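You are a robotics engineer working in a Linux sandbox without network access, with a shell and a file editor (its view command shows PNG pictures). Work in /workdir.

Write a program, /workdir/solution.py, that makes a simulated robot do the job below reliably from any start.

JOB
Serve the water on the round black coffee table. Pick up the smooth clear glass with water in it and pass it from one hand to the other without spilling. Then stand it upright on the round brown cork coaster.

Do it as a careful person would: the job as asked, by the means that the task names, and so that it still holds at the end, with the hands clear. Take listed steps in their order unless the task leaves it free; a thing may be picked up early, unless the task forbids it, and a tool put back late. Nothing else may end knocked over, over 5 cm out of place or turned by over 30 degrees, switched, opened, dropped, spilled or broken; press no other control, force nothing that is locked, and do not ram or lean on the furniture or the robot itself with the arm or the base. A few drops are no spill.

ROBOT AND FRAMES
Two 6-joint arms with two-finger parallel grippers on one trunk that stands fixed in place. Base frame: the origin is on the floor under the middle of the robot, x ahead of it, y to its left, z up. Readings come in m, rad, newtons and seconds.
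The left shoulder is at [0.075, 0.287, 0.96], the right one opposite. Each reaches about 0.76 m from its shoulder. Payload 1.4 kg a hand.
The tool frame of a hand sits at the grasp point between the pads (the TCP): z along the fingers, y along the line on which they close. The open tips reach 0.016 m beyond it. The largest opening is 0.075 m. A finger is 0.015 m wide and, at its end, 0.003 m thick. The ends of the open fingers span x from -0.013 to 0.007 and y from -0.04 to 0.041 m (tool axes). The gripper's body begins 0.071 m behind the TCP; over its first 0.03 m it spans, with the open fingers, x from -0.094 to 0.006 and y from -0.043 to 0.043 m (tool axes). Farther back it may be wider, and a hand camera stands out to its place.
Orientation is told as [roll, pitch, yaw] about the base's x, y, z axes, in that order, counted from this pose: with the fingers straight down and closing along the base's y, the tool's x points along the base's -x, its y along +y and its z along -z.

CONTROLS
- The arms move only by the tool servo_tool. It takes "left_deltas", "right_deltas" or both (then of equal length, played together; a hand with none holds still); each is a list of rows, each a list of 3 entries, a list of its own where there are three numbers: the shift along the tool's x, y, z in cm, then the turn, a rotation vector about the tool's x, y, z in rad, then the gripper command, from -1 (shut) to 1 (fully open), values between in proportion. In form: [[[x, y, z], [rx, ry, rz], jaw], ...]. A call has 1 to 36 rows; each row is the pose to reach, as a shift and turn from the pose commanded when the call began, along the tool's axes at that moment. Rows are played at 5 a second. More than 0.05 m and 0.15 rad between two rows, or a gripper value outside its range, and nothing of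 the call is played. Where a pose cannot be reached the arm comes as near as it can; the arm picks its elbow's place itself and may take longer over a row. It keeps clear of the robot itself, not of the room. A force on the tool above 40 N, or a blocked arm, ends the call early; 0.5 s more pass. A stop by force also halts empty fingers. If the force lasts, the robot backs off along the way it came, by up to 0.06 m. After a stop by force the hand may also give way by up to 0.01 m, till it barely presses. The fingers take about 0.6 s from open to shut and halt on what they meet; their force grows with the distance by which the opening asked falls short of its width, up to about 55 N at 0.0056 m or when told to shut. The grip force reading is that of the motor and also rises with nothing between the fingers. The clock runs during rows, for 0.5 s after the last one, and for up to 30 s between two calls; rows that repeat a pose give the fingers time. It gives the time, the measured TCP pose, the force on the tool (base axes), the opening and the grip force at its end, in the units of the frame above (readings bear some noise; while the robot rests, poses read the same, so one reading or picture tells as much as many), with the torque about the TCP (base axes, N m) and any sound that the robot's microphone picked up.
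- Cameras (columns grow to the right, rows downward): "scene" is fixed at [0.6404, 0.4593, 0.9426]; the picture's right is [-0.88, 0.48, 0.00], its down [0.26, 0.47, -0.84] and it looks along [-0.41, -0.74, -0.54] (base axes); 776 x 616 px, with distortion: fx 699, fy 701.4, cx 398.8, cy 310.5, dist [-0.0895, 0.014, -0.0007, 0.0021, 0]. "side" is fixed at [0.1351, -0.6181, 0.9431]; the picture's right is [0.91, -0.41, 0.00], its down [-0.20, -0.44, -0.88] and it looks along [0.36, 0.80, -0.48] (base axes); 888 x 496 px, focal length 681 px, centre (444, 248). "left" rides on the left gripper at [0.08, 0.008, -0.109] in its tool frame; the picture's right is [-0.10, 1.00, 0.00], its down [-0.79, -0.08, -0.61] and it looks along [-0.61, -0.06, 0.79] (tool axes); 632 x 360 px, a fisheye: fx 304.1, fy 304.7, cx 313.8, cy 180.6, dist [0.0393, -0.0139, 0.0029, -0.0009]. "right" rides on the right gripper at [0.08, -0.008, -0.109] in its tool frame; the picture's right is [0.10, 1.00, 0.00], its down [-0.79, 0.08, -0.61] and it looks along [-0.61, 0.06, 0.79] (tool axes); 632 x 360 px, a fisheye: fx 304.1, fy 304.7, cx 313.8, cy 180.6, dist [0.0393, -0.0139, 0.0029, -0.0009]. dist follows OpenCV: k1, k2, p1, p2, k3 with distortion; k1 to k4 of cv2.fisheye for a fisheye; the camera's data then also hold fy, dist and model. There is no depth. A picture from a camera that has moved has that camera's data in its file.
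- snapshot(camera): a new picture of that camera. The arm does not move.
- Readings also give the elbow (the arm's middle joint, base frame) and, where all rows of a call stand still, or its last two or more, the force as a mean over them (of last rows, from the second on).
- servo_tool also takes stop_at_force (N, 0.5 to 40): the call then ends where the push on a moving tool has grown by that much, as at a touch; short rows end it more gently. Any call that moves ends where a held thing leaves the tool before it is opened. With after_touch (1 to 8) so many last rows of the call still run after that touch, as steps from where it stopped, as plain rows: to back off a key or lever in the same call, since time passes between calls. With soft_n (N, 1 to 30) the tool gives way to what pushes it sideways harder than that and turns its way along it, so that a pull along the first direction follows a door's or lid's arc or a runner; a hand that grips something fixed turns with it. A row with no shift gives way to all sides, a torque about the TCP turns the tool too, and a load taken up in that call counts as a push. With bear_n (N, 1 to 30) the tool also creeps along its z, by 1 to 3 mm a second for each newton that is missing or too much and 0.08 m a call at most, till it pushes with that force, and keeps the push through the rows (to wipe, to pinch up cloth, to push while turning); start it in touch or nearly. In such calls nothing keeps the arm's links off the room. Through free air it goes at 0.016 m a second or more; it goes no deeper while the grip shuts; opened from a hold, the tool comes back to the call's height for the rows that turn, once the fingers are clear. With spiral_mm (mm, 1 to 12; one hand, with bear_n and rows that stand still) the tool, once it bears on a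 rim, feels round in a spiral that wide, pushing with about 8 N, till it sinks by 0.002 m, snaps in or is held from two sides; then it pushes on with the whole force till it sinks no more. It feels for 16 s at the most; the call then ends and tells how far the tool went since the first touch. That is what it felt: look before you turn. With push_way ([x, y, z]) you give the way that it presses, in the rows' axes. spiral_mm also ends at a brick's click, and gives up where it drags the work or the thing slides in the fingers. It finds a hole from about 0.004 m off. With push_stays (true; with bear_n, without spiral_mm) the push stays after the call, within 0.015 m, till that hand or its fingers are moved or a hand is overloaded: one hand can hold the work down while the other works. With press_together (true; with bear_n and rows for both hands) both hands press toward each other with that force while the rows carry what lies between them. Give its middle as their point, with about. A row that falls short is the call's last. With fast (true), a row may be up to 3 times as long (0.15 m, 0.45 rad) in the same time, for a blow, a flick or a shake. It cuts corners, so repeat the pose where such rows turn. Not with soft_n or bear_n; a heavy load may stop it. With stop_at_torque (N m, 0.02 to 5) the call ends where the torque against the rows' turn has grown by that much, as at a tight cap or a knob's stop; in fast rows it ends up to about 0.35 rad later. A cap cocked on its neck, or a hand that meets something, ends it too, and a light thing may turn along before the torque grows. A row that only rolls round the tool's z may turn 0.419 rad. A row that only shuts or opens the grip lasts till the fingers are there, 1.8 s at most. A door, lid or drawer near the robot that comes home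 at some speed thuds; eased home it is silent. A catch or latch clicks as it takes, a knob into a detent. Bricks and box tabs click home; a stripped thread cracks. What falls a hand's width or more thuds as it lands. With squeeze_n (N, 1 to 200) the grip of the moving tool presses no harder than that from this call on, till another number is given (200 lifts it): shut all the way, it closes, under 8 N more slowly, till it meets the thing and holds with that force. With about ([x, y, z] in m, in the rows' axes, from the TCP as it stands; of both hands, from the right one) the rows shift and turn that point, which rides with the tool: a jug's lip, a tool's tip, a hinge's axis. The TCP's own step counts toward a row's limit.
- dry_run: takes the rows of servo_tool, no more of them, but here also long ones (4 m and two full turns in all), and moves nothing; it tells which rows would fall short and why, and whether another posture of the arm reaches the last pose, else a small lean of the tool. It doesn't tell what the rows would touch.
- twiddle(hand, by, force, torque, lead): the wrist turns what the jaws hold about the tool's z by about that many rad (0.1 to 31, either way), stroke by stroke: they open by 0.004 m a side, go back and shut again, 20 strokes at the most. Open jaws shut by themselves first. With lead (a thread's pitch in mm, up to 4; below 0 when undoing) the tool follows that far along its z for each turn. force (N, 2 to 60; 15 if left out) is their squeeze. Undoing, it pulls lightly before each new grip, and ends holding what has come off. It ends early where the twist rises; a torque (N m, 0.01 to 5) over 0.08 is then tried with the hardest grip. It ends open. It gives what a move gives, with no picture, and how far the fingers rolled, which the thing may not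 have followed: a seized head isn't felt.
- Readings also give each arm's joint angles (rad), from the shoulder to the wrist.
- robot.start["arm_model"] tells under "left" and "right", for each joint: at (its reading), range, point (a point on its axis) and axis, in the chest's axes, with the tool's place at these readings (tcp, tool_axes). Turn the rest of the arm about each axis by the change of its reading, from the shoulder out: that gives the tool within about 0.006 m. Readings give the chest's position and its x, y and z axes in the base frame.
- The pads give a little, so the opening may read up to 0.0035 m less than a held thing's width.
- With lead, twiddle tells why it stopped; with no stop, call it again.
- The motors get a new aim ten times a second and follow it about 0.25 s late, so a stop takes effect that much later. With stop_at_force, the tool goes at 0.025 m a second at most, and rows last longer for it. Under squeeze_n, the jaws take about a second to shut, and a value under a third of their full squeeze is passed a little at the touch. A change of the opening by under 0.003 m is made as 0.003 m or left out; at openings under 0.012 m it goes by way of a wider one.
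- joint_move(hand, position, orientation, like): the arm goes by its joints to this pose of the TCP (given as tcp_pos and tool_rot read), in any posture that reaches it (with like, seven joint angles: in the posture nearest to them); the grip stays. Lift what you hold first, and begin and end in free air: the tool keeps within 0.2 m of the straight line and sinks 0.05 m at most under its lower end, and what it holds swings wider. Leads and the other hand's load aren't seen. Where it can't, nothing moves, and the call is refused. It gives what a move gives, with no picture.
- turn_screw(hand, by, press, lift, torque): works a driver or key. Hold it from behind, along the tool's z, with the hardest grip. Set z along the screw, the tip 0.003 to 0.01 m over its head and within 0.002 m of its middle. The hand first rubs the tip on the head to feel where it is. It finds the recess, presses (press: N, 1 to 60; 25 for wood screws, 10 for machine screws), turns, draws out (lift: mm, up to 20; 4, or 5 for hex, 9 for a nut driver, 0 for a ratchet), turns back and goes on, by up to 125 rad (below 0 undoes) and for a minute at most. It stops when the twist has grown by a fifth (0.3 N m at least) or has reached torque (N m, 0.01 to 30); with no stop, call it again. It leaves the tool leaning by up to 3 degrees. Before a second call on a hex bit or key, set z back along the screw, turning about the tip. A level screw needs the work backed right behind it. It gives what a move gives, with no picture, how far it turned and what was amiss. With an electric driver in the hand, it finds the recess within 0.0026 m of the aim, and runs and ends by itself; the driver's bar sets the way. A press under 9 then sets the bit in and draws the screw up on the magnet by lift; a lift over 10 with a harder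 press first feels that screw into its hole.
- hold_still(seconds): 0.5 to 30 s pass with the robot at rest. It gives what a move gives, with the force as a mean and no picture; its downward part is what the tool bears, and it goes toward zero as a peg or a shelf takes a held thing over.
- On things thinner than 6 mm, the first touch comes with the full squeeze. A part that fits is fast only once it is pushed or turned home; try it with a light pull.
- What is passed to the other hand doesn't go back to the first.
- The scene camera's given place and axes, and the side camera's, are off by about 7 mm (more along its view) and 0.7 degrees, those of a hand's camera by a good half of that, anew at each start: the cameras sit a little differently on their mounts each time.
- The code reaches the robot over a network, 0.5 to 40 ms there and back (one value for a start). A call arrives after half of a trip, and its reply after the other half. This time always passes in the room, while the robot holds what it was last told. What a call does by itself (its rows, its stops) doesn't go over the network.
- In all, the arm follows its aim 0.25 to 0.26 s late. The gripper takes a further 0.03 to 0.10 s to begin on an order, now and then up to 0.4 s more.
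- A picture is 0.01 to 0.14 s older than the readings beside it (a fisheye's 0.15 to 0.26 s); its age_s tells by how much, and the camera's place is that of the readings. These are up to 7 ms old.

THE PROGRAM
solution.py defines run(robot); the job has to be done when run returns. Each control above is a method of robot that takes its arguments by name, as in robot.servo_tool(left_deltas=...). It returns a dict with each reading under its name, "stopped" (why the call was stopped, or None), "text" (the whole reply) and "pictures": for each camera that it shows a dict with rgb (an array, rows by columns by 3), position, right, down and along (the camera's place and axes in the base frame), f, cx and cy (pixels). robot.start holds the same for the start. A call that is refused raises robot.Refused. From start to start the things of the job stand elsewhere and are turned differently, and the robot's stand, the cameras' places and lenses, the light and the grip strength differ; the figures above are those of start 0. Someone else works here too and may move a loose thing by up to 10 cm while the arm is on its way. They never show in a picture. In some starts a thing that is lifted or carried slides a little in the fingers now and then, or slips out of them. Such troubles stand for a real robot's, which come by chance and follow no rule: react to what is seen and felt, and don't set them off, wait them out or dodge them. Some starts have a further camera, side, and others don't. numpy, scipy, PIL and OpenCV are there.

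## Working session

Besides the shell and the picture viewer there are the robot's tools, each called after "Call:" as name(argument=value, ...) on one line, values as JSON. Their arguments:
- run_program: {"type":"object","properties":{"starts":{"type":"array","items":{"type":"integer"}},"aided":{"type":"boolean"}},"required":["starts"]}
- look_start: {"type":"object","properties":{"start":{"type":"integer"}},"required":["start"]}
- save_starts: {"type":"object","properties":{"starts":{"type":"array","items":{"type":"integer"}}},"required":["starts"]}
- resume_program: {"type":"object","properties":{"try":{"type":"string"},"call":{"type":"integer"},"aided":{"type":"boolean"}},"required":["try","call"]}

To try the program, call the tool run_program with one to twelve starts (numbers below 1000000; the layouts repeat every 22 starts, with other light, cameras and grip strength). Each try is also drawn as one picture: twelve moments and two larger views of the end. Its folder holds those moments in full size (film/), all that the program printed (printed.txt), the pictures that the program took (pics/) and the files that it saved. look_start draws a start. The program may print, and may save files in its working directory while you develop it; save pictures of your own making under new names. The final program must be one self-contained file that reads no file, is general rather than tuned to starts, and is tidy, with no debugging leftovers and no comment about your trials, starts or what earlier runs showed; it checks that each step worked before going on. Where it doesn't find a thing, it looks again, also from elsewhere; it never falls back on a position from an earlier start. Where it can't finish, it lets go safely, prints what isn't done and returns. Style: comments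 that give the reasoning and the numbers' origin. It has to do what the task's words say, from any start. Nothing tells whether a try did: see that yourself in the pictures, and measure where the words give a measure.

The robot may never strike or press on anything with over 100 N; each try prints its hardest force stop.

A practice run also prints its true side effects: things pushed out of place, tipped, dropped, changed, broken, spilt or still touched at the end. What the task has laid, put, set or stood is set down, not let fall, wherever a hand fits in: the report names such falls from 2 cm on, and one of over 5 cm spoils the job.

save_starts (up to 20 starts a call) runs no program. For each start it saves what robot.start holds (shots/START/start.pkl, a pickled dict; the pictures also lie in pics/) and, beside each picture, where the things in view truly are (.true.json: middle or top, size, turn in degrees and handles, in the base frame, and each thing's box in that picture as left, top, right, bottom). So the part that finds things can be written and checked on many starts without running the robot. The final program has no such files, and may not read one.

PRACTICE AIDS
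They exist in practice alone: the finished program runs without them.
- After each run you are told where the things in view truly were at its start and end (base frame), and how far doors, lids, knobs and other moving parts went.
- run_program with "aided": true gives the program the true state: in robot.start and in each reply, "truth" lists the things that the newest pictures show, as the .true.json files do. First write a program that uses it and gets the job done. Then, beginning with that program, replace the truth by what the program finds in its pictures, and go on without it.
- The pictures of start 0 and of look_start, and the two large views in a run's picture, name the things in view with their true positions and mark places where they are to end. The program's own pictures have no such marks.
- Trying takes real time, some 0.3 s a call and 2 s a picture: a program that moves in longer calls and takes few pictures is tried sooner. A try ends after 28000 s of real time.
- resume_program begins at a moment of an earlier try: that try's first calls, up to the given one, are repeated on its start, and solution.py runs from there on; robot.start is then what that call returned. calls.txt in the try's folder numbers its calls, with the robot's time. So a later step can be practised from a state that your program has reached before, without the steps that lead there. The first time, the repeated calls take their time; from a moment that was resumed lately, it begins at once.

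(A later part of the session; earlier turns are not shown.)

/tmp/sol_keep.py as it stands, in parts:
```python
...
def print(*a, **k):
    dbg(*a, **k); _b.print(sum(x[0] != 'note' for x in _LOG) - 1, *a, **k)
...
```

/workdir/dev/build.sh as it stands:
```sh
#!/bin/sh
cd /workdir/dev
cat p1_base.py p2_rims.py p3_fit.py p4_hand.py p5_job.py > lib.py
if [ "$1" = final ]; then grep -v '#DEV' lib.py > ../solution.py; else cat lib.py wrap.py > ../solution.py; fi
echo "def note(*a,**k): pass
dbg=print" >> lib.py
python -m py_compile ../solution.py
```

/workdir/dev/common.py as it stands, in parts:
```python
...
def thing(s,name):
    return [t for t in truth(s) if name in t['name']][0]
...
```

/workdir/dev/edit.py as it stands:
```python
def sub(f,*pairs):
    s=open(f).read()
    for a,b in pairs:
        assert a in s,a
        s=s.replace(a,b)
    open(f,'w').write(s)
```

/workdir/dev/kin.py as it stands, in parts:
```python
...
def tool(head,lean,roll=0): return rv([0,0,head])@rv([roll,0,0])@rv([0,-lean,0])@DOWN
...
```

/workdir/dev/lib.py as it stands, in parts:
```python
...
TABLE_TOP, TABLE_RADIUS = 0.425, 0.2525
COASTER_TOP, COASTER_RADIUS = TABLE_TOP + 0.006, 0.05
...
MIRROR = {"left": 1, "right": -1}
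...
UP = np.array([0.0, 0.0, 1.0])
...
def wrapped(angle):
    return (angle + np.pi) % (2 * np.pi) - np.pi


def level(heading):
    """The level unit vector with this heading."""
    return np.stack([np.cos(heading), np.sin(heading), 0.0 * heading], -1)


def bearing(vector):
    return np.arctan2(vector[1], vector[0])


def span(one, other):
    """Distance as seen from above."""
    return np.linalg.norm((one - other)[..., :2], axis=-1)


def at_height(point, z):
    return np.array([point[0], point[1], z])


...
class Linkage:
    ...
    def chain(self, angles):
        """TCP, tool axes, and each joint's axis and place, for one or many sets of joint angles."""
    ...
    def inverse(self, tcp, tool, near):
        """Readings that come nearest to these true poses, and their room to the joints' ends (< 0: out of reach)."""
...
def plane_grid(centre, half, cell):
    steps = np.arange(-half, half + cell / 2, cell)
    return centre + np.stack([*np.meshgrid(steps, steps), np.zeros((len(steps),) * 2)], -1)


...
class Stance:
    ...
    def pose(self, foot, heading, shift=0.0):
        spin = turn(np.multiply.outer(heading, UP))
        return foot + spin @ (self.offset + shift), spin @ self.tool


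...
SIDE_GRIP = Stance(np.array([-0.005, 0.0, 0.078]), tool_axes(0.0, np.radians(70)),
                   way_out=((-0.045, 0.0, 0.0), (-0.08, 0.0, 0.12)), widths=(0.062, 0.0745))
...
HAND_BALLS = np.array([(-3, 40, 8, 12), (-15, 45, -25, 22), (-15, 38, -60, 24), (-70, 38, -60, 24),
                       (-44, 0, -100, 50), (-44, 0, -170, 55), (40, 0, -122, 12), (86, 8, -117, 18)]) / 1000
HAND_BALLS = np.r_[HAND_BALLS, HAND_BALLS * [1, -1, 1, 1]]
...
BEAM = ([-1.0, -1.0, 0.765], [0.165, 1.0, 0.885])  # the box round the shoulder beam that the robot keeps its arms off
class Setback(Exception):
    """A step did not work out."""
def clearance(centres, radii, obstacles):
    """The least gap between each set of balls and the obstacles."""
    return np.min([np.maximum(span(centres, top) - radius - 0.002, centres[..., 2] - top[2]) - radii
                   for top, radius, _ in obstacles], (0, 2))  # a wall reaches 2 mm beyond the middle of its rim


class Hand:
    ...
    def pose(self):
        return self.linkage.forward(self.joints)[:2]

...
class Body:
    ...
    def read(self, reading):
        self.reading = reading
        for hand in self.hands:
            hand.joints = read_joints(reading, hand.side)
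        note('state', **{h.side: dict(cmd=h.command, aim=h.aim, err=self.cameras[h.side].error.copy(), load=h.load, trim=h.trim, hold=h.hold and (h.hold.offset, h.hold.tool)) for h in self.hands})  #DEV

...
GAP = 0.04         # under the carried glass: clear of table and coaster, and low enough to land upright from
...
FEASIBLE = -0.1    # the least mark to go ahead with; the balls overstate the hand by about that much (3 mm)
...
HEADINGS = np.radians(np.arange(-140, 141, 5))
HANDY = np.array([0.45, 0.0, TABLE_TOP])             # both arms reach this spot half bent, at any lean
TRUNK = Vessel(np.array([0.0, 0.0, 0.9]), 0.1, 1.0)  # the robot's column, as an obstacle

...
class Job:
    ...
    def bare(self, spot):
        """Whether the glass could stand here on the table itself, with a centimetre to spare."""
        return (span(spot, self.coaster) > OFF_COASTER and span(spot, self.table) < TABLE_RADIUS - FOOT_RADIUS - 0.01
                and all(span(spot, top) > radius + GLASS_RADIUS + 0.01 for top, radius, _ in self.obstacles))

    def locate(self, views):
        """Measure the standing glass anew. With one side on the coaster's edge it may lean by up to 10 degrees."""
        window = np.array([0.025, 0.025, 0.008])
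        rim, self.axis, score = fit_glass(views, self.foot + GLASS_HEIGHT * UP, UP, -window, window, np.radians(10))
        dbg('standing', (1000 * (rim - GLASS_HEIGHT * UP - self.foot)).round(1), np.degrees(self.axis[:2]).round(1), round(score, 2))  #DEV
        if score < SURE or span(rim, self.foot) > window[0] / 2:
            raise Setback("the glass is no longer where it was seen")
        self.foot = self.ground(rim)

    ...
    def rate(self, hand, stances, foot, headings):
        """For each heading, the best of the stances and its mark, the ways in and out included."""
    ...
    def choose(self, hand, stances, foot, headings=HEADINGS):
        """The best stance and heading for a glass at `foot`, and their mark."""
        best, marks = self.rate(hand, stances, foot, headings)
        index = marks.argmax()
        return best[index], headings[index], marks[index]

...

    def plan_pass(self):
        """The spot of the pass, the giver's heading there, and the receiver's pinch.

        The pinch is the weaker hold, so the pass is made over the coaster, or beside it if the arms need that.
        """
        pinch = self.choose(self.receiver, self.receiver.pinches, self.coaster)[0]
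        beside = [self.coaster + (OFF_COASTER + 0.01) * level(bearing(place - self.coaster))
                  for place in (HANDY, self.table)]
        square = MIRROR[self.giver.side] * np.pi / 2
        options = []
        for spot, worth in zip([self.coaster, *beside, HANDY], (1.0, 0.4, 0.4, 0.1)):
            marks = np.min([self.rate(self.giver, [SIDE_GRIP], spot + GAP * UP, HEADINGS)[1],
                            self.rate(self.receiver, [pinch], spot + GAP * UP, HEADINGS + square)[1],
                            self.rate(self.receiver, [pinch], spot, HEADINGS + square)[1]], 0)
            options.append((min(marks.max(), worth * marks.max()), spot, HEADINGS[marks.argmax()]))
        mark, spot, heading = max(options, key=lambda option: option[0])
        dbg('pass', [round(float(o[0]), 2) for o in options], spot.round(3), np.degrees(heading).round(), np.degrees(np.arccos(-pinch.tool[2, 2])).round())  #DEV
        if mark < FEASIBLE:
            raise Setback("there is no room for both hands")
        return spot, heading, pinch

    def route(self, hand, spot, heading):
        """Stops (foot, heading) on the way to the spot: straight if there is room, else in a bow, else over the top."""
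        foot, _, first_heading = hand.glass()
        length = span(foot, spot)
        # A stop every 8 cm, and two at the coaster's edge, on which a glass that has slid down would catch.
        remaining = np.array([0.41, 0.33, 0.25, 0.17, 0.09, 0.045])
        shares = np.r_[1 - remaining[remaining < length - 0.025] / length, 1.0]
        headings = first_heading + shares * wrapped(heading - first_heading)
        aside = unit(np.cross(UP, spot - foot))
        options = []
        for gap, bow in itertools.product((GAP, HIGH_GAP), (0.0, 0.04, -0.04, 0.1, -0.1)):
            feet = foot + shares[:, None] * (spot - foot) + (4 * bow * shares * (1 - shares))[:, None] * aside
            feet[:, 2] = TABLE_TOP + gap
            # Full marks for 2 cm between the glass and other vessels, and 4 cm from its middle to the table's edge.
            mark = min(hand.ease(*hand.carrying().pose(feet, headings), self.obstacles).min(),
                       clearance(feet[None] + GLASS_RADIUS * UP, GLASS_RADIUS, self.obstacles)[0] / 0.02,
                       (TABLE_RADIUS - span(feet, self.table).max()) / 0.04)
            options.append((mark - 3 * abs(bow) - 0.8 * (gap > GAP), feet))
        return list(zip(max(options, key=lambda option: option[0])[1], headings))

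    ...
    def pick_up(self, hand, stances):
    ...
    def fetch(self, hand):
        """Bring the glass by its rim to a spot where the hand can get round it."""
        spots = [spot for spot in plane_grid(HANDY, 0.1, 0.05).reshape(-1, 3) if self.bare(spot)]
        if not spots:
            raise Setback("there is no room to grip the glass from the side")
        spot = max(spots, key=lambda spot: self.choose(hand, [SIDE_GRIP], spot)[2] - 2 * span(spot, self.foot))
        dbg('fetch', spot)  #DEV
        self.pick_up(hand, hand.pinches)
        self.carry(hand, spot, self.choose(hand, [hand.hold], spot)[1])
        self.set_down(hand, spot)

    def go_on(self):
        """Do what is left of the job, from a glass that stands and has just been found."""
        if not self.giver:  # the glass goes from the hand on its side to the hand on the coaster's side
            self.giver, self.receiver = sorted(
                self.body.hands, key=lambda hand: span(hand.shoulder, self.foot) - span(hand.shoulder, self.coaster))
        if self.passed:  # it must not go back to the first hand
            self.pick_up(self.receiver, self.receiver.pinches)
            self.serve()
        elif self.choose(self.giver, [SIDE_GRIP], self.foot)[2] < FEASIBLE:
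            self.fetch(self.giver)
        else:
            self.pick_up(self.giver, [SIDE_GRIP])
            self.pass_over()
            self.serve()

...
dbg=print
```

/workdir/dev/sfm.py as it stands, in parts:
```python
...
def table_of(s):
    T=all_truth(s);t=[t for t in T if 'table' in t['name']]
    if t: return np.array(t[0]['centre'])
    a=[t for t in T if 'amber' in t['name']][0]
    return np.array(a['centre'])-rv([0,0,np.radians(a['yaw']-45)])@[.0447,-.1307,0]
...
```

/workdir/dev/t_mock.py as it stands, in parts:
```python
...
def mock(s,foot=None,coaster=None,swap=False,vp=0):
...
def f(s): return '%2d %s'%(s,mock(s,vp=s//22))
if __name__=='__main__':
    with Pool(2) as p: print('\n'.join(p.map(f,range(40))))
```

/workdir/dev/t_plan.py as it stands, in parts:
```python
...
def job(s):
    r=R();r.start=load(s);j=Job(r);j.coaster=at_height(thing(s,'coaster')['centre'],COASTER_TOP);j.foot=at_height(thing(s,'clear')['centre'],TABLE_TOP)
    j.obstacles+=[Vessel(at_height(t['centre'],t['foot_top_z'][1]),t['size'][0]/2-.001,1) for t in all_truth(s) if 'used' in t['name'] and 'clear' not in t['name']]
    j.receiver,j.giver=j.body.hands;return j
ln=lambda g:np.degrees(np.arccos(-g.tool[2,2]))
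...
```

Call:
run_program(starts=[246,243,255,245,249,244,248,250,251,252,253,254], aided=true)

```text
start 246: the program ran to its end; ended at 155 s after 133 calls; force stops 0; side effects: none; picture: runs/021_start246/film.png
truly, at the start (base frame, m): used clear glass middle [0.517, -0.09, 0.484], turned 118.0 degrees; coaster middle [0.409, -0.023, 0.428], turned 130.0 degrees; used paper cup middle [0.57, 0.036, 0.464], turned 10.0 degrees; used amber glass middle [0.614, -0.229, 0.486], turned 45.0 degrees; used smoked glass middle [0.705, -0.005, 0.486], turned 45.0 degrees; used paper cup middle [0.702, -0.107, 0.464], turned 165.0 degrees
truly, at the end (base frame, m): used clear glass middle [0.413, -0.023, 0.49], turned 74.0 degrees; coaster middle [0.41, -0.023, 0.428], turned 130.0 degrees; used paper cup middle [0.57, 0.036, 0.464], turned 10.0 degrees; used amber glass middle [0.614, -0.229, 0.486], turned 45.0 degrees; used smoked glass middle [0.705, -0.005, 0.486], turned 45.0 degrees; used paper cup middle [0.702, -0.107, 0.464], turned 165.0 degrees; round coffee table middle [0.569, -0.098, 0.212], turned 45.0 degrees
MODE swap
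133 Done: the glass was passed from hand to hand and stands on the coaster.
133 cpu 40

start 243: the program ran to its end; ended at 151 s after 127 calls; force stops 0; side effects: none; picture: runs/021_start243/film.png
truly, at the start (base frame, m): used clear glass middle [0.46, -0.015, 0.484], turned 137.0 degrees; coaster middle [0.561, 0.058, 0.428], turned -32.0 degrees; used paper cup middle [0.625, 0.162, 0.464], turned 10.0 degrees; used amber glass middle [0.669, -0.103, 0.486], turned 45.0 degrees
truly, at the end (base frame, m): used clear glass middle [0.561, 0.056, 0.49], turned 142.0 degrees; coaster middle [0.561, 0.058, 0.428], turned -32.0 degrees; used paper cup middle [0.625, 0.162, 0.464], turned 10.0 degrees; used amber glass middle [0.669, -0.103, 0.486], turned 45.0 degrees; used smoked glass middle [0.76, 0.12, 0.486], turned 45.0 degrees; used paper cup middle [0.757, 0.019, 0.464], turned 165.0 degrees
MODE swap
127 Done: the glass was passed from hand to hand and stands on the coaster.
127 cpu 38

start 255: the program ran to its end; ended at 888 s after 734 calls; force stops 0; side effects: none; picture: runs/021_start255/film.png
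truly, at the start (base frame, m): used clear glass middle [0.397, 0.119, 0.484], turned 40.0 degrees; coaster middle [0.367, 0.244, 0.428], turned -142.0 degrees; used paper cup middle [0.492, 0.294, 0.464], turned 10.0 degrees; used smoked glass middle [0.627, 0.252, 0.486], turned 45.0 degrees
truly, at the end (base frame, m): used clear glass middle [0.446, 0.116, 0.484], turned -174.0 degrees; coaster middle [0.367, 0.244, 0.428], turned -142.0 degrees; used paper cup middle [0.492, 0.294, 0.464], turned 10.0 degrees; used amber glass middle [0.536, 0.028, 0.486], turned 45.0 degrees; used smoked glass middle [0.627, 0.252, 0.486], turned 45.0 degrees; used paper cup middle [0.624, 0.15, 0.464], turned 165.0 degrees; round coffee table middle [0.491, 0.159, 0.212], turned 45.0 degrees
MODE swap
52 Setback: the glass has slid in the left hand.
109 Setback: there is no room for both hands.
171 Setback: there is no room for both hands.
233 Setback: there is no room for both hands.
295 Setback: there is no room for both hands.
357 Setback: the glass has slid in the left hand.
414 Setback: the glass has slid in the left hand.
476 Setback: there is no room for both hands.
538 Setback: there is no room for both hands.
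600 Setback: there is no room for both hands.
662 Setback: there is no room for both hands.
724 Setback: there is no room for both hands.
734 Not done: the glass was not passed from one hand to the other.
734 Not done: the glass has not been seen standing upright on the coaster after a pass.
734 cpu 162

start 245: the program ran to its end; ended at 233 s after 201 calls; force stops 0; side effects: none; picture: runs/021_start245/film.png
truly, at the start (base frame, m): used clear glass middle [0.485, -0.126, 0.484], turned 66.0 degrees; coaster middle [0.438, 0.057, 0.428], turned 126.0 degrees; used amber glass middle [0.635, -0.141, 0.486], turned 45.0 degrees; used paper cup middle [0.591, 0.124, 0.464], turned 10.0 degrees
truly, at the end (base frame, m): used clear glass middle [0.442, 0.054, 0.49], turned 75.0 degrees; coaster middle [0.439, 0.056, 0.428], turned 126.0 degrees; used paper cup middle [0.591, 0.124, 0.464], turned 10.0 degrees; used amber glass middle [0.635, -0.141, 0.486], turned 45.0 degrees; used smoked glass middle [0.726, 0.082, 0.486], turned 45.0 degrees; used paper cup middle [0.723, -0.019, 0.464], turned 165.0 degrees; round coffee table middle [0.59, -0.011, 0.212], turned 45.0 degrees
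MODE fetch
201 Done: the glass was passed from hand to hand and stands on the coaster.
201 cpu 57

start 249: the program ran to its end; ended at 237 s after 201 calls; force stops 0; side effects: none; picture: runs/021_start249/film.png
truly, at the start (base frame, m): used clear glass middle [0.563, -0.15, 0.484], turned 148.0 degrees; coaster middle [0.492, 0.038, 0.428], turned -123.0 degrees; used paper cup middle [0.661, 0.124, 0.464], turned 10.0 degrees; used amber glass middle [0.705, -0.141, 0.486], turned 45.0 degrees
truly, at the end (base frame, m): used clear glass middle [0.495, 0.036, 0.49], turned 156.0 degrees; coaster middle [0.492, 0.038, 0.428], turned -123.0 degrees; used paper cup middle [0.661, 0.124, 0.464], turned 10.0 degrees; used amber glass middle [0.705, -0.141, 0.486], turned 45.0 degrees; used smoked glass middle [0.796, 0.083, 0.486], turned 45.0 degrees
MODE fetch
201 Done: the glass was passed from hand to hand and stands on the coaster.
201 cpu 57

start 244: the program ran to its end; ended at 254 s after 220 calls; force stops 0; side effects: none; picture: runs/021_start244/film.png
truly, at the start (base frame, m): used clear glass middle [0.392, -0.107, 0.484], turned 39.0 degrees; coaster middle [0.374, 0.028, 0.428], turned 39.0 degrees; used amber glass middle [0.595, -0.177, 0.486], turned 45.0 degrees; used paper cup middle [0.551, 0.088, 0.464], turned 10.0 degrees; used paper cup middle [0.683, -0.055, 0.464], turned 165.0 degrees; used smoked glass middle [0.686, 0.046, 0.486], turned 45.0 degrees
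truly, at the end (base frame, m): used clear glass middle [0.374, 0.026, 0.49], turned -2.0 degrees; coaster middle [0.374, 0.027, 0.428], turned 39.0 degrees; used paper cup middle [0.551, 0.088, 0.464], turned 10.0 degrees; used amber glass middle [0.595, -0.177, 0.486], turned 45.0 degrees; used smoked glass middle [0.686, 0.046, 0.486], turned 45.0 degrees; used paper cup middle [0.683, -0.055, 0.464], turned 165.0 degrees; round coffee table middle [0.55, -0.047, 0.212], turned 45.0 degrees
MODE foot
24 Setback: the glass is no longer where it was seen.
88 Setback: the glass has slid in the right hand.
220 Done: the glass was passed from hand to hand and stands on the coaster.
220 cpu 63

start 248: the program ran to its end; ended at 182 s after 157 calls; force stops 0; side effects: none; picture: runs/021_start248/film.png
truly, at the start (base frame, m): used clear glass middle [0.46, -0.198, 0.484], turned 93.0 degrees; coaster middle [0.488, -0.008, 0.428], turned 45.0 degrees; used paper cup middle [0.611, 0.033, 0.464], turned 10.0 degrees; used amber glass middle [0.655, -0.232, 0.486], turned 45.0 degrees; used smoked glass middle [0.746, -0.008, 0.486], turned 45.0 degrees; used paper cup middle [0.743, -0.11, 0.464], turned 165.0 degrees
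truly, at the end (base frame, m): used clear glass middle [0.49, -0.006, 0.49], turned 90.0 degrees; coaster middle [0.488, -0.008, 0.428], turned 45.0 degrees; used paper cup middle [0.611, 0.033, 0.464], turned 10.0 degrees; used amber glass middle [0.655, -0.232, 0.486], turned 45.0 degrees; used smoked glass middle [0.746, -0.008, 0.486], turned 45.0 degrees; used paper cup middle [0.743, -0.11, 0.464], turned 165.0 degrees; round coffee table middle [0.61, -0.101, 0.212], turned 45.0 degrees
MODE foot2
24 Setback: the glass is no longer where it was seen.
157 Done: the glass was passed from hand to hand and stands on the coaster.
157 cpu 46

start 250: the program ran to its end; ended at 157 s after 133 calls; force stops 0; side effects: none; picture: runs/021_start250/film.png
truly, at the start (base frame, m): used clear glass middle [0.442, -0.12, 0.484], turned -21.0 degrees; coaster middle [0.504, 0.052, 0.428], turned -45.0 degrees; used paper cup middle [0.569, 0.146, 0.464], turned 10.0 degrees; used amber glass middle [0.613, -0.119, 0.486], turned 45.0 degrees; used smoked glass middle [0.704, 0.104, 0.486], turned 45.0 degrees; used paper cup middle [0.701, 0.002, 0.464], turned 165.0 degrees; round coffee table middle [0.569, 0.011, 0.212], turned 45.0 degrees
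truly, at the end (base frame, m): used clear glass middle [0.502, 0.05, 0.49], turned -55.0 degrees; coaster middle [0.505, 0.051, 0.428], turned -45.0 degrees; used paper cup middle [0.569, 0.146, 0.464], turned 10.0 degrees; used amber glass middle [0.613, -0.119, 0.486], turned 45.0 degrees; used smoked glass middle [0.704, 0.104, 0.486], turned 45.0 degrees; used paper cup middle [0.701, 0.002, 0.464], turned 165.0 degrees
MODE coaster
133 Done: the glass was passed from hand to hand and stands on the coaster.
133 cpu 41

start 251: the program ran to its end; ended at 261 s after 221 calls; force stops 0; side effects: none; picture: runs/021_start251/film.png
truly, at the start (base frame, m): used clear glass middle [0.47, -0.092, 0.484], turned -37.0 degrees; coaster middle [0.526, 0.026, 0.428], turned 45.0 degrees; used paper cup middle [0.649, 0.067, 0.464], turned 10.0 degrees; used amber glass middle [0.692, -0.198, 0.486], turned 45.0 degrees
truly, at the end (base frame, m): used clear glass middle [0.536, 0.034, 0.49], turned -58.0 degrees; coaster middle [0.531, 0.037, 0.428], turned 44.0 degrees; used paper cup middle [0.649, 0.067, 0.464], turned 10.0 degrees; used amber glass middle [0.692, -0.198, 0.486], turned 45.0 degrees; used smoked glass middle [0.783, 0.025, 0.486], turned 45.0 degrees; used paper cup middle [0.78, -0.077, 0.464], turned 165.0 degrees; round coffee table middle [0.648, -0.068, 0.212], turned 45.0 degrees
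MODE stall
20 Setback: the right arm did not get where it was sent.
84 Setback: the glass has slid in the right hand.
221 Done: the glass was passed from hand to hand and stands on the coaster.
221 cpu 60

start 252: the program ran to its end; ended at 222 s after 195 calls; force stops 0; side effects: none; picture: runs/021_start252/film.png
truly, at the start (base frame, m): used clear glass middle [0.376, -0.01, 0.484], turned 155.0 degrees; coaster middle [0.47, 0.085, 0.428], turned 48.0 degrees; used amber glass middle [0.587, -0.093, 0.486], turned 45.0 degrees; used paper cup middle [0.543, 0.172, 0.464], turned 10.0 degrees; used paper cup middle [0.675, 0.029, 0.464], turned 165.0 degrees; used smoked glass middle [0.678, 0.13, 0.486], turned 45.0 degrees; round coffee table middle [0.542, 0.037, 0.212], turned 45.0 degrees
truly, at the end (base frame, m): used clear glass middle [0.468, 0.084, 0.49], turned 105.0 degrees; coaster middle [0.47, 0.085, 0.428], turned 48.0 degrees; used paper cup middle [0.543, 0.172, 0.464], turned 10.0 degrees; used amber glass middle [0.587, -0.093, 0.486], turned 45.0 degrees; used smoked glass middle [0.678, 0.13, 0.486], turned 45.0 degrees; used paper cup middle [0.675, 0.029, 0.464], turned 165.0 degrees; round coffee table middle [0.542, 0.037, 0.212], turned 45.0 degrees
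MODE drop
95 Setback: the glass slipped out of the left hand.
195 Done: the glass was passed from hand to hand and stands on the coaster.
195 cpu 53

start 253: the program ran to its end; ended at 225 s after 195 calls; force stops 0; side effects: none; picture: runs/021_start253/film.png
truly, at the start (base frame, m): used clear glass middle [0.496, -0.032, 0.484], turned -134.0 degrees; coaster middle [0.434, 0.074, 0.428], turned 133.0 degrees; used paper cup middle [0.606, 0.143, 0.464], turned 10.0 degrees; used amber glass middle [0.65, -0.122, 0.486], turned 45.0 degrees; used smoked glass middle [0.741, 0.101, 0.486], turned 45.0 degrees
truly, at the end (base frame, m): used clear glass middle [0.436, 0.073, 0.49], turned -118.0 degrees; coaster middle [0.435, 0.073, 0.428], turned 133.0 degrees; used paper cup middle [0.606, 0.143, 0.464], turned 10.0 degrees; used amber glass middle [0.65, -0.122, 0.486], turned 45.0 degrees; used smoked glass middle [0.741, 0.101, 0.486], turned 45.0 degrees; used paper cup middle [0.738, 0.0, 0.464], turned 165.0 degrees; round coffee table middle [0.605, 0.008, 0.212], turned 45.0 degrees
MODE drop
107 Setback: the glass slipped out of the left hand.
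195 Done: the glass was passed from hand to hand and stands on the coaster.
195 cpu 55

start 254: the program ran to its end; ended at 265 s after 220 calls; force stops 0; side effects: none; picture: runs/021_start254/film.png
truly, at the start (base frame, m): used clear glass middle [0.57, -0.058, 0.484], turned -89.0 degrees; coaster middle [0.463, 0.039, 0.428], turned 9.0 degrees; used paper cup middle [0.506, 0.156, 0.464], turned 55.0 degrees; used smoked glass middle [0.631, 0.222, 0.486], turned 90.0 degrees; used paper cup middle [0.701, 0.148, 0.464], turned -150.0 degrees; used amber glass middle [0.725, 0.0, 0.486], turned 90.0 degrees; round coffee table middle [0.601, 0.06, 0.212], turned 90.0 degrees
truly, at the end (base frame, m): used clear glass middle [0.465, 0.033, 0.49], turned -48.0 degrees; coaster middle [0.462, 0.039, 0.428], turned 9.0 degrees; used paper cup middle [0.506, 0.156, 0.464], turned 55.0 degrees; used smoked glass middle [0.631, 0.222, 0.486], turned 90.0 degrees; used paper cup middle [0.701, 0.148, 0.464], turned -150.0 degrees; used amber glass middle [0.725, 0.0, 0.486], turned 90.0 degrees; round coffee table middle [0.601, 0.06, 0.212], turned 90.0 degrees
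MODE dropg
85 Setback: the glass has slid in the right hand.
220 Done: the glass was passed from hand to hand and stands on the coaster.
220 cpu 62
```

```bash
cd /workdir/dev; cat common.py | head -50; python - <<'E'
from t_plan import *
from sfm import table_of
for s in range(22):
    T=np.array(table_of(s))[:2];g=np.array(thing(s,'clear')['centre'][:2]);c=np.array(thing(s,'coaster')['centre'][:2])
    print(s,T.round(3),'g',g.round(3),'c',c.round(3),'rel',(g-T).round(3),(c-T).round(3),'r %.3f %.3f d %.3f'%(np.linalg.norm(g-T),np.linalg.norm(c-T),np.linalg.norm(g-c)))
E
```

```text
import pickle, json, glob, os, numpy as np
def load(s):
    return pickle.load(open(f'/workdir/shots/{s}/start.pkl','rb'))
def truth(s):
    out={}
    for f in glob.glob(f'/workdir/shots/{s}/pics/*.true.json'):
        for t in json.load(open(f))['things']:
            out[(t['name'],tuple(t['centre']))]=t
    return list(out.values())
import cv2
def project(p,P):
    R=np.array([p['right'],p['down'],p['along']]);q=(np.asarray(P,float)-p['position'])@R.T
    fy=p.get('fy',p['f']);k=p.get('dist');m=p.get('model')
    if m=='fisheye':
        r=np.hypot(q[...,0],q[...,1])+1e-12;t=np.arctan2(r,q[...,2]);td=t*(1+k[0]*t**2+k[1]*t**4+k[2]*t**6+k[3]*t**8)
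        x,y=q[...,0]*td/r,q[...,1]*td/r
    else:
        x,y=q[...,0]/q[...,2],q[...,1]/q[...,2]
        if k is not None:
            r2=x*x+y*y;g=1+k[0]*r2+k[1]*r2**2+k[4]*r2**3
            x,y=x*g+2*k[2]*x*y+k[3]*(r2+2*x*x),y*g+k[2]*(r2+2*y*y)+2*k[3]*x*y
    return np.stack([p['f']*x+p['cx'],fy*y+p['cy']],-1)
def thing(s,name):
    return [t for t in truth(s) if name in t['name']][0]
def circle(c,r,z,n=120):
    a=np.linspace(0,2*np.pi,n,endpoint=False);return np.c_[c[0]+r*np.cos(a),c[1]+r*np.sin(a),np.full(n,z)]
def dots(im,uv,col=(255,0,0),k=1):
    for u,v in (np.asarray(uv).reshape(-1,2)+.5)*k-.5:
        if 0<=u<im.shape[1]-1 and 0<=v<im.shape[0]-1: im[int(round(v)),int(round(u))]=col
def bright(im,g=.7): return (255*(im/255)**g).astype(np.uint8)
def all_truth(s):
    out={}
    for k in (s%22,s%22+22,s%22+44,s%22+66):
        for t in truth(k): out[(t['name'],round(t['centre'][0],2),round(t['centre'][1],2))]=t
    return list(out.values())
0 [ 0.546 -0.051] g [ 0.474 -0.224] c [ 0.468 -0.021] rel [-0.072 -0.173] [-0.078  0.03 ] r 0.187 0.084 d 0.203
1 [0.624 0.027] g [ 0.46  -0.015] c [0.561 0.058] rel [-0.164 -0.042] [-0.063  0.031] r 0.169 0.070 d 0.125
2 [ 0.55  -0.047] g [ 0.392 -0.107] c [0.374 0.027] rel [-0.158 -0.06 ] [-0.176  0.074] r 0.169 0.191 d 0.135
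3 [ 0.59 -0.01] g [ 0.485 -0.126] c [0.438 0.057] rel [-0.105 -0.116] [-0.152  0.067] r 0.156 0.167 d 0.189
4 [ 0.569 -0.098] g [ 0.517 -0.09 ] c [ 0.409 -0.023] rel [-0.052  0.008] [-0.16   0.075] r 0.053 0.177 d 0.127
5 [ 0.571 -0.096] g [ 0.527 -0.155] c [ 0.395 -0.073] rel [-0.044 -0.059] [-0.176  0.023] r 0.074 0.178 d 0.155
6 [ 0.61  -0.101] g [ 0.46  -0.198] c [ 0.488 -0.007] rel [-0.15  -0.097] [-0.122  0.094] r 0.179 0.154 d 0.193
7 [ 0.66 -0.01] g [ 0.563 -0.15 ] c [0.492 0.038] rel [-0.097 -0.14 ] [-0.168  0.048] r 0.170 0.175 d 0.201
8 [0.568 0.012] g [ 0.442 -0.12 ] c [0.504 0.052] rel [-0.126 -0.132] [-0.064  0.04 ] r 0.182 0.076 d 0.183
9 [ 0.647 -0.067] g [ 0.469 -0.092] c [0.526 0.026] rel [-0.178 -0.025] [-0.121  0.093] r 0.180 0.153 d 0.131
10 [0.542 0.037] g [ 0.376 -0.01 ] c [0.47  0.085] rel [-0.166 -0.047] [-0.072  0.048] r 0.173 0.087 d 0.134
11 [0.605 0.009] g [ 0.496 -0.032] c [0.434 0.073] rel [-0.109 -0.041] [-0.171  0.064] r 0.117 0.183 d 0.122
12 [0.601 0.061] g [ 0.57  -0.058] c [0.463 0.039] rel [-0.031 -0.119] [-0.138 -0.022] r 0.123 0.140 d 0.144
13 [0.491 0.159] g [0.397 0.12 ] c [0.367 0.244] rel [-0.094 -0.039] [-0.124  0.085] r 0.102 0.150 d 0.128
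14 [ 0.595 -0.002] g [ 0.576 -0.004] c [0.42  0.051] rel [-0.019 -0.002] [-0.175  0.053] r 0.019 0.183 d 0.165
15 [ 0.578 -0.069] g [ 0.494 -0.226] c [0.419 0.035] rel [-0.084 -0.157] [-0.159  0.104] r 0.178 0.190 d 0.272
16 [0.683 0.016] g [ 0.615 -0.091] c [0.503 0.069] rel [-0.068 -0.107] [-0.18   0.053] r 0.127 0.188 d 0.195
17 [0.55 0.03] g [ 0.375 -0.036] c [0.503 0.034] rel [-0.175 -0.066] [-0.047  0.004] r 0.187 0.047 d 0.146
18 [ 0.498 -0.098] g [ 0.296 -0.094] c [ 0.392 -0.023] rel [-0.202  0.004] [-0.106  0.075] r 0.202 0.130 d 0.119Traceback (most recent call last):
  File "<stdin>", line 4, in <module>
  File "/workdir/dev/sfm.py", line 17, in table_of
    a=[t for t in T if 'amber' in t['name']][0]
      ~~~~~~~~~~~~~~~~~~~~~~~~~~~~~~~~~~~~~~^^^
IndexError: list index out of range
```

```bash
cd /workdir/dev; cat > t_mix.py <<'E'
from t_mock import *
from sfm import table_of
N=19
TT=[at_height(table_of(s),TABLE_TOP) for s in range(N)]
G=[at_height(thing(s,'clear')['centre'],TABLE_TOP)-TT[s] for s in range(N)];C=[at_height(thing(s,'coaster')['centre'],COASTER_TOP)-TT[s] for s in range(N)]
def case(i):
    rng=np.random.default_rng(i);s=i%N;T=TT[s];obs=job(s).obstacles
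    while 1:
        g=T+G[rng.integers(N)]+rng.normal(0,.015,3)*[1,1,0];c=T+C[rng.integers(N)]+rng.normal(0,.015,3)*[1,1,0]
        if i>=200: (g,c)[i%2].__iadd__(rng.uniform(.05,.1)*level(rng.uniform(0,6.3)))
        if span(g,T)<.205 and span(c,T)<.195 and span(g,c)>.11 and all(span(g,t)>r+.06 and span(c,t)>r+.075 for t,r,_ in obs): return s,g,c
def f(i):
    s,g,c=case(i);r=mock(s,g,c)
    bad='beam' not in r or 'fetch' in r or any(float(r.split(k)[1].split()[0])<lim for k,lim in (('beam',.003),('obst',.003),('glass',.01),('arms',.01)))
    return bad and '%d L%d g %s c %s %s\n      swap: %s'%(i,s,g[:2].round(3),c[:2].round(3),r,mock(s,g,c,swap=True)[:90])
if __name__=='__main__':
    with Pool(2) as p: O=p.map(f,range(380))
    print('\n'.join(o for o in O if o))
E
time python t_mix.py | cut -c1-210
```

```text
30 L11 g [0.588 0.022] c [0.435 0.09 ] the right hand cannot get at the glass
      swap: | beam 0.037 r carry | obst 0.013 l close_on | glass 0.061 r survey | room 0.000 l survey 
50 L12 g [0.584 0.065] c [0.459 0.039] | beam 0.036 r carry | obst 0.001 l pick_up | glass 0.062 r survey | room 0.000 l survey | -step -0.208 r survey | arms 0.041  pass_over
      swap: | beam 0.036 r carry | obst 0.001 l pick_up | glass 0.062 r survey | room 0.000 l survey |
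54 L16 g [ 0.636 -0.024] c [0.516 0.11 ] the right hand cannot get at the glass
      swap: the left hand cannot get at the glass
83 L7 g [ 0.635 -0.013] c [0.522 0.102] the right hand cannot get at the glass
      swap: the left hand cannot get at the glass
94 L18 g [ 0.434 -0.281] c [ 0.342 -0.025] there is no room for both hands
      swap: the left hand cannot get at the glass
107 L12 g [0.568 0.086] c [0.421 0.082] the right hand cannot get at the glass
      swap: | beam 0.036 r carry | obst 0.001 l pick_up | glass 0.062 r survey | room 0.000 l survey |
113 L18 g [ 0.384 -0.2  ] c [ 0.339 -0.021] there is no room for both hands
      swap: fetch | beam -0.002 l close_on | obst 0.028 l release | glass 0.062 r survey | room 0.000 
134 L1 g [0.604 0.031] c [0.509 0.087] the right hand cannot get at the glass
      swap: the left hand cannot get at the glass
140 L7 g [ 0.629 -0.054] c [0.508 0.06 ] the right hand cannot get at the glass
      swap: the left hand cannot get at the glass
164 L12 g [0.579 0.056] c [0.421 0.08 ] the right hand cannot get at the glass
      swap: | beam 0.034 r carry | obst 0.000 l pick_up | glass 0.062 r survey | room 0.000 l pick_up 
182 L11 g [0.603 0.031] c [0.443 0.087] the right hand cannot get at the glass
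      swap: the left hand cannot get at the glass
188 L17 g [ 0.5   -0.055] c [0.37  0.053] | beam 0.038 r carry | obst 0.002 r pick_up | glass 0.063 l survey | room 0.000 r pick_up | -step -0.193 r survey | arms 0.041  pass_over
      swap: | beam 0.037 l carry | obst 0.027 l pick_up | glass 0.062 r survey | room 0.000 r survey |
227 L18 g [ 0.331 -0.181] c [ 0.463 -0.115] | beam -0.010 r pick_up | obst 0.012 r release | glass 0.063 l survey | room 0.000 l survey | -step -0.331 r pick_up | arms 0.043  pass_over
      swap: | beam 0.012 l close_on | obst 0.028 l carry | glass 0.063 r survey | room 0.000 l survey 
236 L8 g [0.538 0.054] c [0.41  0.005] | beam 0.035 r carry | obst -0.002 l pick_up | glass 0.062 r survey | room 0.000 r survey | -step -0.202 r survey | arms 0.041  pass_over
      swap: | beam 0.035 r carry | obst -0.002 l pick_up | glass 0.062 r survey | room 0.000 r survey 
237 L9 g [ 0.636 -0.052] c [0.526 0.071] the right hand cannot get at the glass
      swap: the left hand cannot get at the glass
246 L18 g [ 0.464 -0.075] c [ 0.34  -0.035] there is no room for both hands
      swap: | beam 0.032 r carry | obst 0.001 l close_on | glass 0.062 r survey | room 0.000 l survey 
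260 L13 g [0.299 0.144] c [0.43  0.187] | beam -0.018 l pick_up | obst 0.017 r release | glass 0.063 l survey | room 0.000 r survey | -step -0.223 r survey | arms 0.041  pass_over
      swap: there is no room for both hands
265 L18 g [ 0.382 -0.248] c [ 0.334 -0.038] | beam 0.002 r pick_up | obst 0.040 l close_on | glass 0.062 l survey | room 0.000 l survey | -step -0.339 r pick_up | arms 0.041  pass_over
      swap: the left hand cannot get at the glass
267 L1 g [ 0.592 -0.02 ] c [ 0.464 -0.04 ] the left hand cannot get at the glass
      swap: the left hand cannot get at the glass
284 L18 g [ 0.516 -0.123] c [ 0.348 -0.031] there is no room for both hands
      swap: the left hand cannot get at the glass
285 L0 g [ 0.535 -0.082] c [ 0.38  -0.071] the left hand cannot get at the glass
      swap: the left hand cannot get at the glass
286 L1 g [0.609 0.031] c [0.509 0.111] the right hand cannot get at the glass
      swap: the left hand cannot get at the glass
294 L9 g [ 0.644 -0.084] c [0.473 0.014] the right hand cannot get at the glass
      swap: the left hand cannot get at the glass
303 L18 g [ 0.352 -0.208] c [0.364 0.041] | beam -0.007 r pick_up | obst 0.041 r carry | glass 0.063 l survey | room 0.000 l survey | -step -0.322 r pick_up | arms 0.041  pass_over
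      swap: the left hand cannot get at the glass
332 L9 g [ 0.625 -0.073] c [ 0.481 -0.002] the right hand cannot get at the glass
      swap: the left hand cannot get at the glass
348 L6 g [ 0.65  -0.099] c [ 0.443 -0.082] the left hand cannot get at the glass
      swap: the left hand cannot get at the glass
352 L10 g [0.463 0.112] c [0.409 0.016] | beam 0.034 r carry | obst 0.001 l close_on | glass 0.062 r survey | room 0.000 r survey | -step -0.207 r survey | arms 0.041  pass_over
      swap: | beam 0.034 r carry | obst 0.001 l close_on | glass 0.062 r survey | room 0.000 r survey 
358 L16 g [ 0.627 -0.016] c [0.528 0.068] the right hand cannot get at the glass
      swap: the left hand cannot get at the glass
359 L17 g [0.359 0.029] c [0.557 0.025] | beam 0.031 r pick_up | obst -0.003 r set_down | glass 0.064 r survey | room 0.000 r survey | -step -0.193 r survey | arms 0.043  pass_over
      swap: | beam 0.031 r pick_up | obst -0.003 r set_down | glass 0.064 r survey | room 0.000 r surv
360 L18 g [ 0.383 -0.263] c [ 0.433 -0.096] | beam -0.007 r pick_up | obst 0.029 l set_down | glass 0.062 l survey | room 0.000 l survey | -step -0.293 r pick_up | arms 0.041  pass_over
      swap: the left hand cannot get at the glass
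367 L6 g [ 0.601 -0.094] c [ 0.495 -0.149] the left hand cannot get at the glass
      swap: the left hand cannot get at the glass
372 L11 g [ 0.595 -0.004] c [0.492 0.114] the right hand cannot get at the glass
      swap: the left hand cannot get at the glass
379 L18 g [ 0.394 -0.238] c [0.39 0.02] | beam -0.003 r pick_up | obst 0.024 r carry | glass 0.063 l survey | room 0.000 l survey | -step -0.230 r pick_up | arms 0.041  pass_over
      swap: the left hand cannot get at the glass
real	4m44.895s
user	9m8.116s
sys	0m3.137s
```

```bash
cd /workdir/dev; python - <<'E'
from edit import sub
s=open('p5_job.py').read()
a=s.index("    def plan_pass(self):");b=s.index("    def route(self")
s=s[:a]+'''    def plan_pass(self):
        """The spot of the pass, the giver's heading there, and the receiver's pinch."""
        pinch = self.choose(self.receiver, self.receiver.pinches, self.coaster)[0]
        square = MIRROR[self.giver.side] * np.pi / 2
        best, plan = FEASIBLE, None
        for spot in [self.coaster, *self.bare_spots(self.coaster)]:
            worth = np.exp(-span(spot, self.coaster) / 0.1)  # the pinch is the weaker hold, so its way is kept short
            if worth < best:
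                break
            marks = np.min([self.rate(self.giver, [SIDE_GRIP], spot + GAP * UP, HEADINGS)[1],
                            self.rate(self.receiver, [pinch], spot + GAP * UP, HEADINGS + square)[1],
                            self.rate(self.receiver, [pinch], spot, HEADINGS + square)[1]], 0)
            mark = min(marks.max(), worth * marks.max())
            if mark > best:
                best, plan = mark, (spot, HEADINGS[marks.argmax()], pinch)
        if not plan:
            raise Setback("there is no room for both hands")
        dbg('pass', round(best, 2), plan[0].round(3), np.degrees(plan[1]).round(), np.degrees(np.arccos(-pinch.tool[2, 2])).round())  #DEV
        return plan

'''+s[b:]
open('p5_job.py','w').write(s)
sub('p5_job.py',
('''    def locate(self, views):''','''    def bare_spots(self, middle):
        """Such spots within 18 cm of a place, the nearest first."""
        spots = filter(self.bare, plane_grid(middle, 0.18, 0.045).reshape(-1, 3))
        return sorted(spots, key=lambda spot: span(spot, middle))

    def locate(self, views):'''),
('''        spots = [spot for spot in plane_grid(HANDY, 0.1, 0.05).reshape(-1, 3) if self.bare(spot)]
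''','''        spots = self.bare_spots(at_height(self.foot, TABLE_TOP))
'''),
('''HANDY = np.array([0.45, 0.0, TABLE_TOP])             # both arms reach this spot half bent, at any lean
''',''),
('''        else:
            self.pick_up(self.giver, [SIDE_GRIP])
''','''        else:
            self.plan_pass()  # a glass that cannot be passed is not lifted
            self.pick_up(self.giver, [SIDE_GRIP])
'''))
E
./build.sh; grep -n HANDY lib.py; cat > t_mix2.py <<'E'
from t_mix import *
if __name__=='__main__':
    with Pool(2) as p: O=p.map(f,[94,113,246,284,260,265,227,303])
    print('\n'.join(o for o in O if o))
    for s in range(22):
        j=job(s);t=time.process_time();spot,h,p=j.plan_pass();print(s,(spot-j.coaster).round(3)[:2],np.degrees(h).round(),ln(p).round(),'%.1f s'%(time.process_time()-t))
E
python t_mix2.py | cut -c1-200; python t_mock.py | head -22 | cut -c1-90
```

```text
284 L18 g [ 0.516 -0.123] c [ 0.348 -0.031] fetch | beam 0.031 r carry | obst 0.011 r close_on | glass 0.062 l survey | room 0.000 l survey | -step -0.221 l survey | arms 0.041  pass_over
      swap: the left hand cannot get at the glass
260 L13 g [0.299 0.144] c [0.43  0.187] | beam -0.018 l pick_up | obst 0.017 r release | glass 0.063 l survey | room 0.000 r survey | -step -0.223 r survey | arms 0.041  pass_over
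      swap: | beam -0.007 l pick_up | obst 0.016 l carry | glass 0.063 r survey | room 0.000 r set_dow
265 L18 g [ 0.382 -0.248] c [ 0.334 -0.038] | beam 0.002 r pick_up | obst 0.028 r carry | glass 0.062 l survey | room 0.000 l survey | -step -0.339 r pick_up | arms 0.041  pass_over
      swap: the left hand cannot get at the glass
227 L18 g [ 0.331 -0.181] c [ 0.463 -0.115] | beam -0.010 r pick_up | obst 0.012 r release | glass 0.063 l survey | room 0.000 l survey | -step -0.331 r pick_up | arms 0.043  pass_over
      swap: | beam 0.012 l close_on | obst 0.030 r set_down | glass 0.063 r survey | room 0.000 l surv
303 L18 g [ 0.352 -0.208] c [0.364 0.041] | beam -0.007 r pick_up | obst 0.041 r carry | glass 0.063 l survey | room 0.000 l survey | -step -0.322 r pick_up | arms 0.041  pass_over
      swap: the left hand cannot get at the glass
0 [-0.    0.09] 70.0 25.0 2.1 s
1 [-0.09 -0.  ] 65.0 25.0 1.0 s
2 [0.09  0.045] 70.0 25.0 1.8 s
3 [0. 0.] 70.0 25.0 0.4 s
4 [0.045 0.09 ] 70.0 25.0 1.5 s
5 [0.045 0.09 ] 70.0 25.0 1.9 s
6 [0. 0.] 65.0 25.0 0.2 s
7 [0. 0.] 60.0 25.0 0.2 s
8 [0. 0.] 25.0 25.0 0.5 s
9 [0. 0.] 60.0 25.0 0.2 s
10 [-0.   -0.09] 65.0 25.0 1.4 s
11 [0. 0.] 70.0 25.0 0.3 s
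12 [-0.045  0.09 ] 75.0 25.0 1.4 s
13 [ 0.045 -0.09 ] 70.0 25.0 1.0 s
14 [0. 0.] 75.0 25.0 0.3 s
15 [0. 0.] 75.0 25.0 0.3 s
16 [0. 0.] 55.0 25.0 0.3 s
17 [0. 0.] 60.0 25.0 0.3 s
18 [0. 0.] 75.0 25.0 1.6 s
19 [-0.045 -0.09 ] 55.0 25.0 0.7 s
20 [0. 0.] 65.0 25.0 0.2 s
21 [0. 0.] 70.0 25.0 0.2 s
 0 | beam 0.031 r pick_up | obst 0.025 r carry | glass 0.062 l survey | room 0.000 l surve
 1 | beam 0.034 l carry | obst 0.017 l set_down | glass 0.062 l survey | room 0.000 l surv
 2 | beam 0.028 r pick_up | obst 0.028 r carry | glass 0.063 l survey | room 0.000 l surve
 3 | beam 0.041 l carry | obst 0.055 r pick_up | glass 0.063 l survey | room 0.000 l surve
 4 | beam 0.032 l carry | obst 0.028 r carry | glass 0.062 l survey | room 0.000 l survey 
 5 | beam 0.030 r carry | obst 0.005 r pick_up | glass 0.062 l survey | room 0.000 l surve
 6 | beam 0.031 l carry | obst 0.038 l release | glass 0.063 l survey | room 0.000 l surve
 7 | beam 0.035 l carry | obst 0.058 r pick_up | glass 0.063 l survey | room 0.000 l surve
 8 | beam 0.024 r pass_over | obst 0.021 r carry | glass 0.062 l survey | room 0.000 r sur
 9 | beam 0.032 l pick_up | obst 0.031 l set_down | glass 0.063 l survey | room 0.000 l su
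10 | beam 0.033 l carry | obst 0.029 r release | glass 0.062 l survey | room 0.000 r surve
11 | beam 0.037 l carry | obst 0.064 r pick_up | glass 0.063 l survey | room 0.000 l surve
12 | beam 0.035 l carry | obst 0.028 r carry | glass 0.062 l survey | room 0.000 l survey 
13 | beam 0.029 r carry | obst 0.039 r pick_up | glass 0.062 l survey | room 0.000 r surve
14 | beam 0.035 l carry | obst 0.030 r close_on | glass 0.063 l survey | room 0.000 l surv
15 | beam 0.031 l carry | obst 0.045 r carry | glass 0.063 l survey | room 0.000 l survey 
16 | beam 0.046 l carry | obst 0.038 r close_on | glass 0.063 l survey | room 0.000 l surv
17 | beam 0.038 l carry | obst 0.024 l set_down | glass 0.062 l survey | room 0.000 r surv
18 | beam 0.011 r pick_up | obst 0.031 l release | glass 0.062 l survey | room 0.000 l sur
19 | beam 0.032 l carry | obst 0.070 l release | glass 0.062 l survey | room 0.000 r surve
20 | beam 0.045 l carry | obst 0.014 r pick_up | glass 0.063 l survey | room 0.000 l surve
21 | beam 0.033 l carry | obst 0.063 r pick_up | glass 0.063 l survey | room 0.000 l surve
```

```bash
cd /workdir/dev; cat > t_pm.py <<'E'
from t_plan import *
def parts(j,hand,st,foot,h):
    o=[]
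    for shift in (0.0,*st.way_out):
        tcps,tools=st.pose(foot,np.array([h]),shift)
        q,room=hand.linkage.inverse(tcps,tools,hand.linkage.home);e,w=hand.linkage.chain(q)[3][2:4]
        c=np.concatenate([tcps[:,None]+HAND_BALLS[:,:3]@tools.mT,np.linspace(e,w,5,axis=1)],1);r=np.r_[HAND_BALLS[:,3],[.06]*5]
        o.append([room[0]/.12,clearance(c,r,j.obstacles)[0]/.03,(np.linalg.norm(c-np.clip(c,*BEAM),axis=-1)-r).min()/.03])
    return np.minimum(np.min(o,0),1).round(2),round(float(np.degrees(-MIRROR[hand.side]*wrapped(h-bearing(foot-hand.shoulder)))))
for s in range(22):
    j=job(s);spot=j.coaster;pinch,hs,ms=j.choose(j.receiver,j.receiver.pinches,spot)
    m=np.min([j.rate(j.giver,[SIDE_GRIP],spot+GAP*UP,HEADINGS)[1],j.rate(j.receiver,[pinch],spot+GAP*UP,HEADINGS-np.pi/2)[1],j.rate(j.receiver,[pinch],spot,HEADINGS-np.pi/2)[1]],0);h=HEADINGS[m.argmax()]
    print(s,m.max().round(2),np.degrees(h).round(),'giver',*parts(j,j.giver,SIDE_GRIP,spot+GAP*UP,h),'recv',*parts(j,j.receiver,pinch,spot,h-np.pi/2),'alone',np.degrees(hs).round(),ms.round(2))
E
python t_pm.py
```

```text
0 0.32 65.0 giver [1. 1. 1.] 31 recv [1.   0.48 1.  ] -13 alone -65.0 0.98
1 -0.09 75.0 giver [-0.04  1.    1.  ] 39 recv [0.05 0.29 1.  ] -11 alone -5.0 0.14
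2 0.12 80.0 giver [0.55 1.   1.  ] 34 recv [1. 1. 1.] -31 alone -45.0 1.0
3 0.85 70.0 giver [1. 1. 1.] 27 recv [1. 1. 1.] -13 alone -35.0 1.0
4 0.29 75.0 giver [1. 1. 1.] 37 recv [1. 1. 1.] -28 alone -45.0 1.0
5 0.0 75.0 giver [1. 1. 1.] 41 recv [1. 1. 1.] -33 alone -50.0 1.0
6 0.9 65.0 giver [1. 1. 1.] 31 recv [1. 1. 1.] -11 alone -35.0 1.0
7 0.99 60.0 giver [1. 1. 1.] 22 recv [1. 1. 1.] -1 alone -35.0 1.0
8 0.38 25.0 giver [0.55 1.   0.83] -13 recv [1.   0.71 1.  ] 36 alone -70.0 0.74
9 0.98 60.0 giver [1. 1. 1.] 25 recv [1. 1. 1.] 0 alone -30.0 1.0
10 0.2 60.0 giver [0.78 1.   1.  ] 17 recv [1.  0.2 1. ] 2 alone -80.0 0.92
11 0.88 70.0 giver [0.91 1.   1.  ] 25 recv [1. 1. 1.] -11 alone -35.0 1.0
12 0.22 65.0 giver [0.84 1.   1.  ] 25 recv [1.   0.27 1.  ] -8 alone -55.0 0.99
13 -0.08 95.0 giver [-0.04  1.   -0.03] 34 recv [1. 1. 1.] -15 alone -10.0 1.0
14 0.65 75.0 giver [1. 1. 1.] 31 recv [1. 1. 1.] -20 alone -35.0 1.0
15 0.58 75.0 giver [1. 1. 1.] 32 recv [1. 1. 1.] -21 alone -40.0 1.0
16 0.99 55.0 giver [1. 1. 1.] 15 recv [1. 1. 1.] 7 alone -30.0 1.0
17 0.8 60.0 giver [1. 1. 1.] 23 recv [1.   0.81 1.  ] -1 alone -40.0 1.0
18 0.22 75.0 giver [0.36 1.   1.  ] 35 recv [1. 1. 1.] -29 alone -95.0 0.92
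19 -1.54 40.0 giver [-1.54  1.    0.99] -1 recv [-0.33  1.    1.  ] 32 alone -20.0 1.0
20 0.92 65.0 giver [0.95 1.   1.  ] 28 recv [1. 1. 1.] 1 alone -25.0 1.0
21 0.82 70.0 giver [1. 1. 1.] 29 recv [1. 1. 1.] -14 alone -35.0 1.0
```

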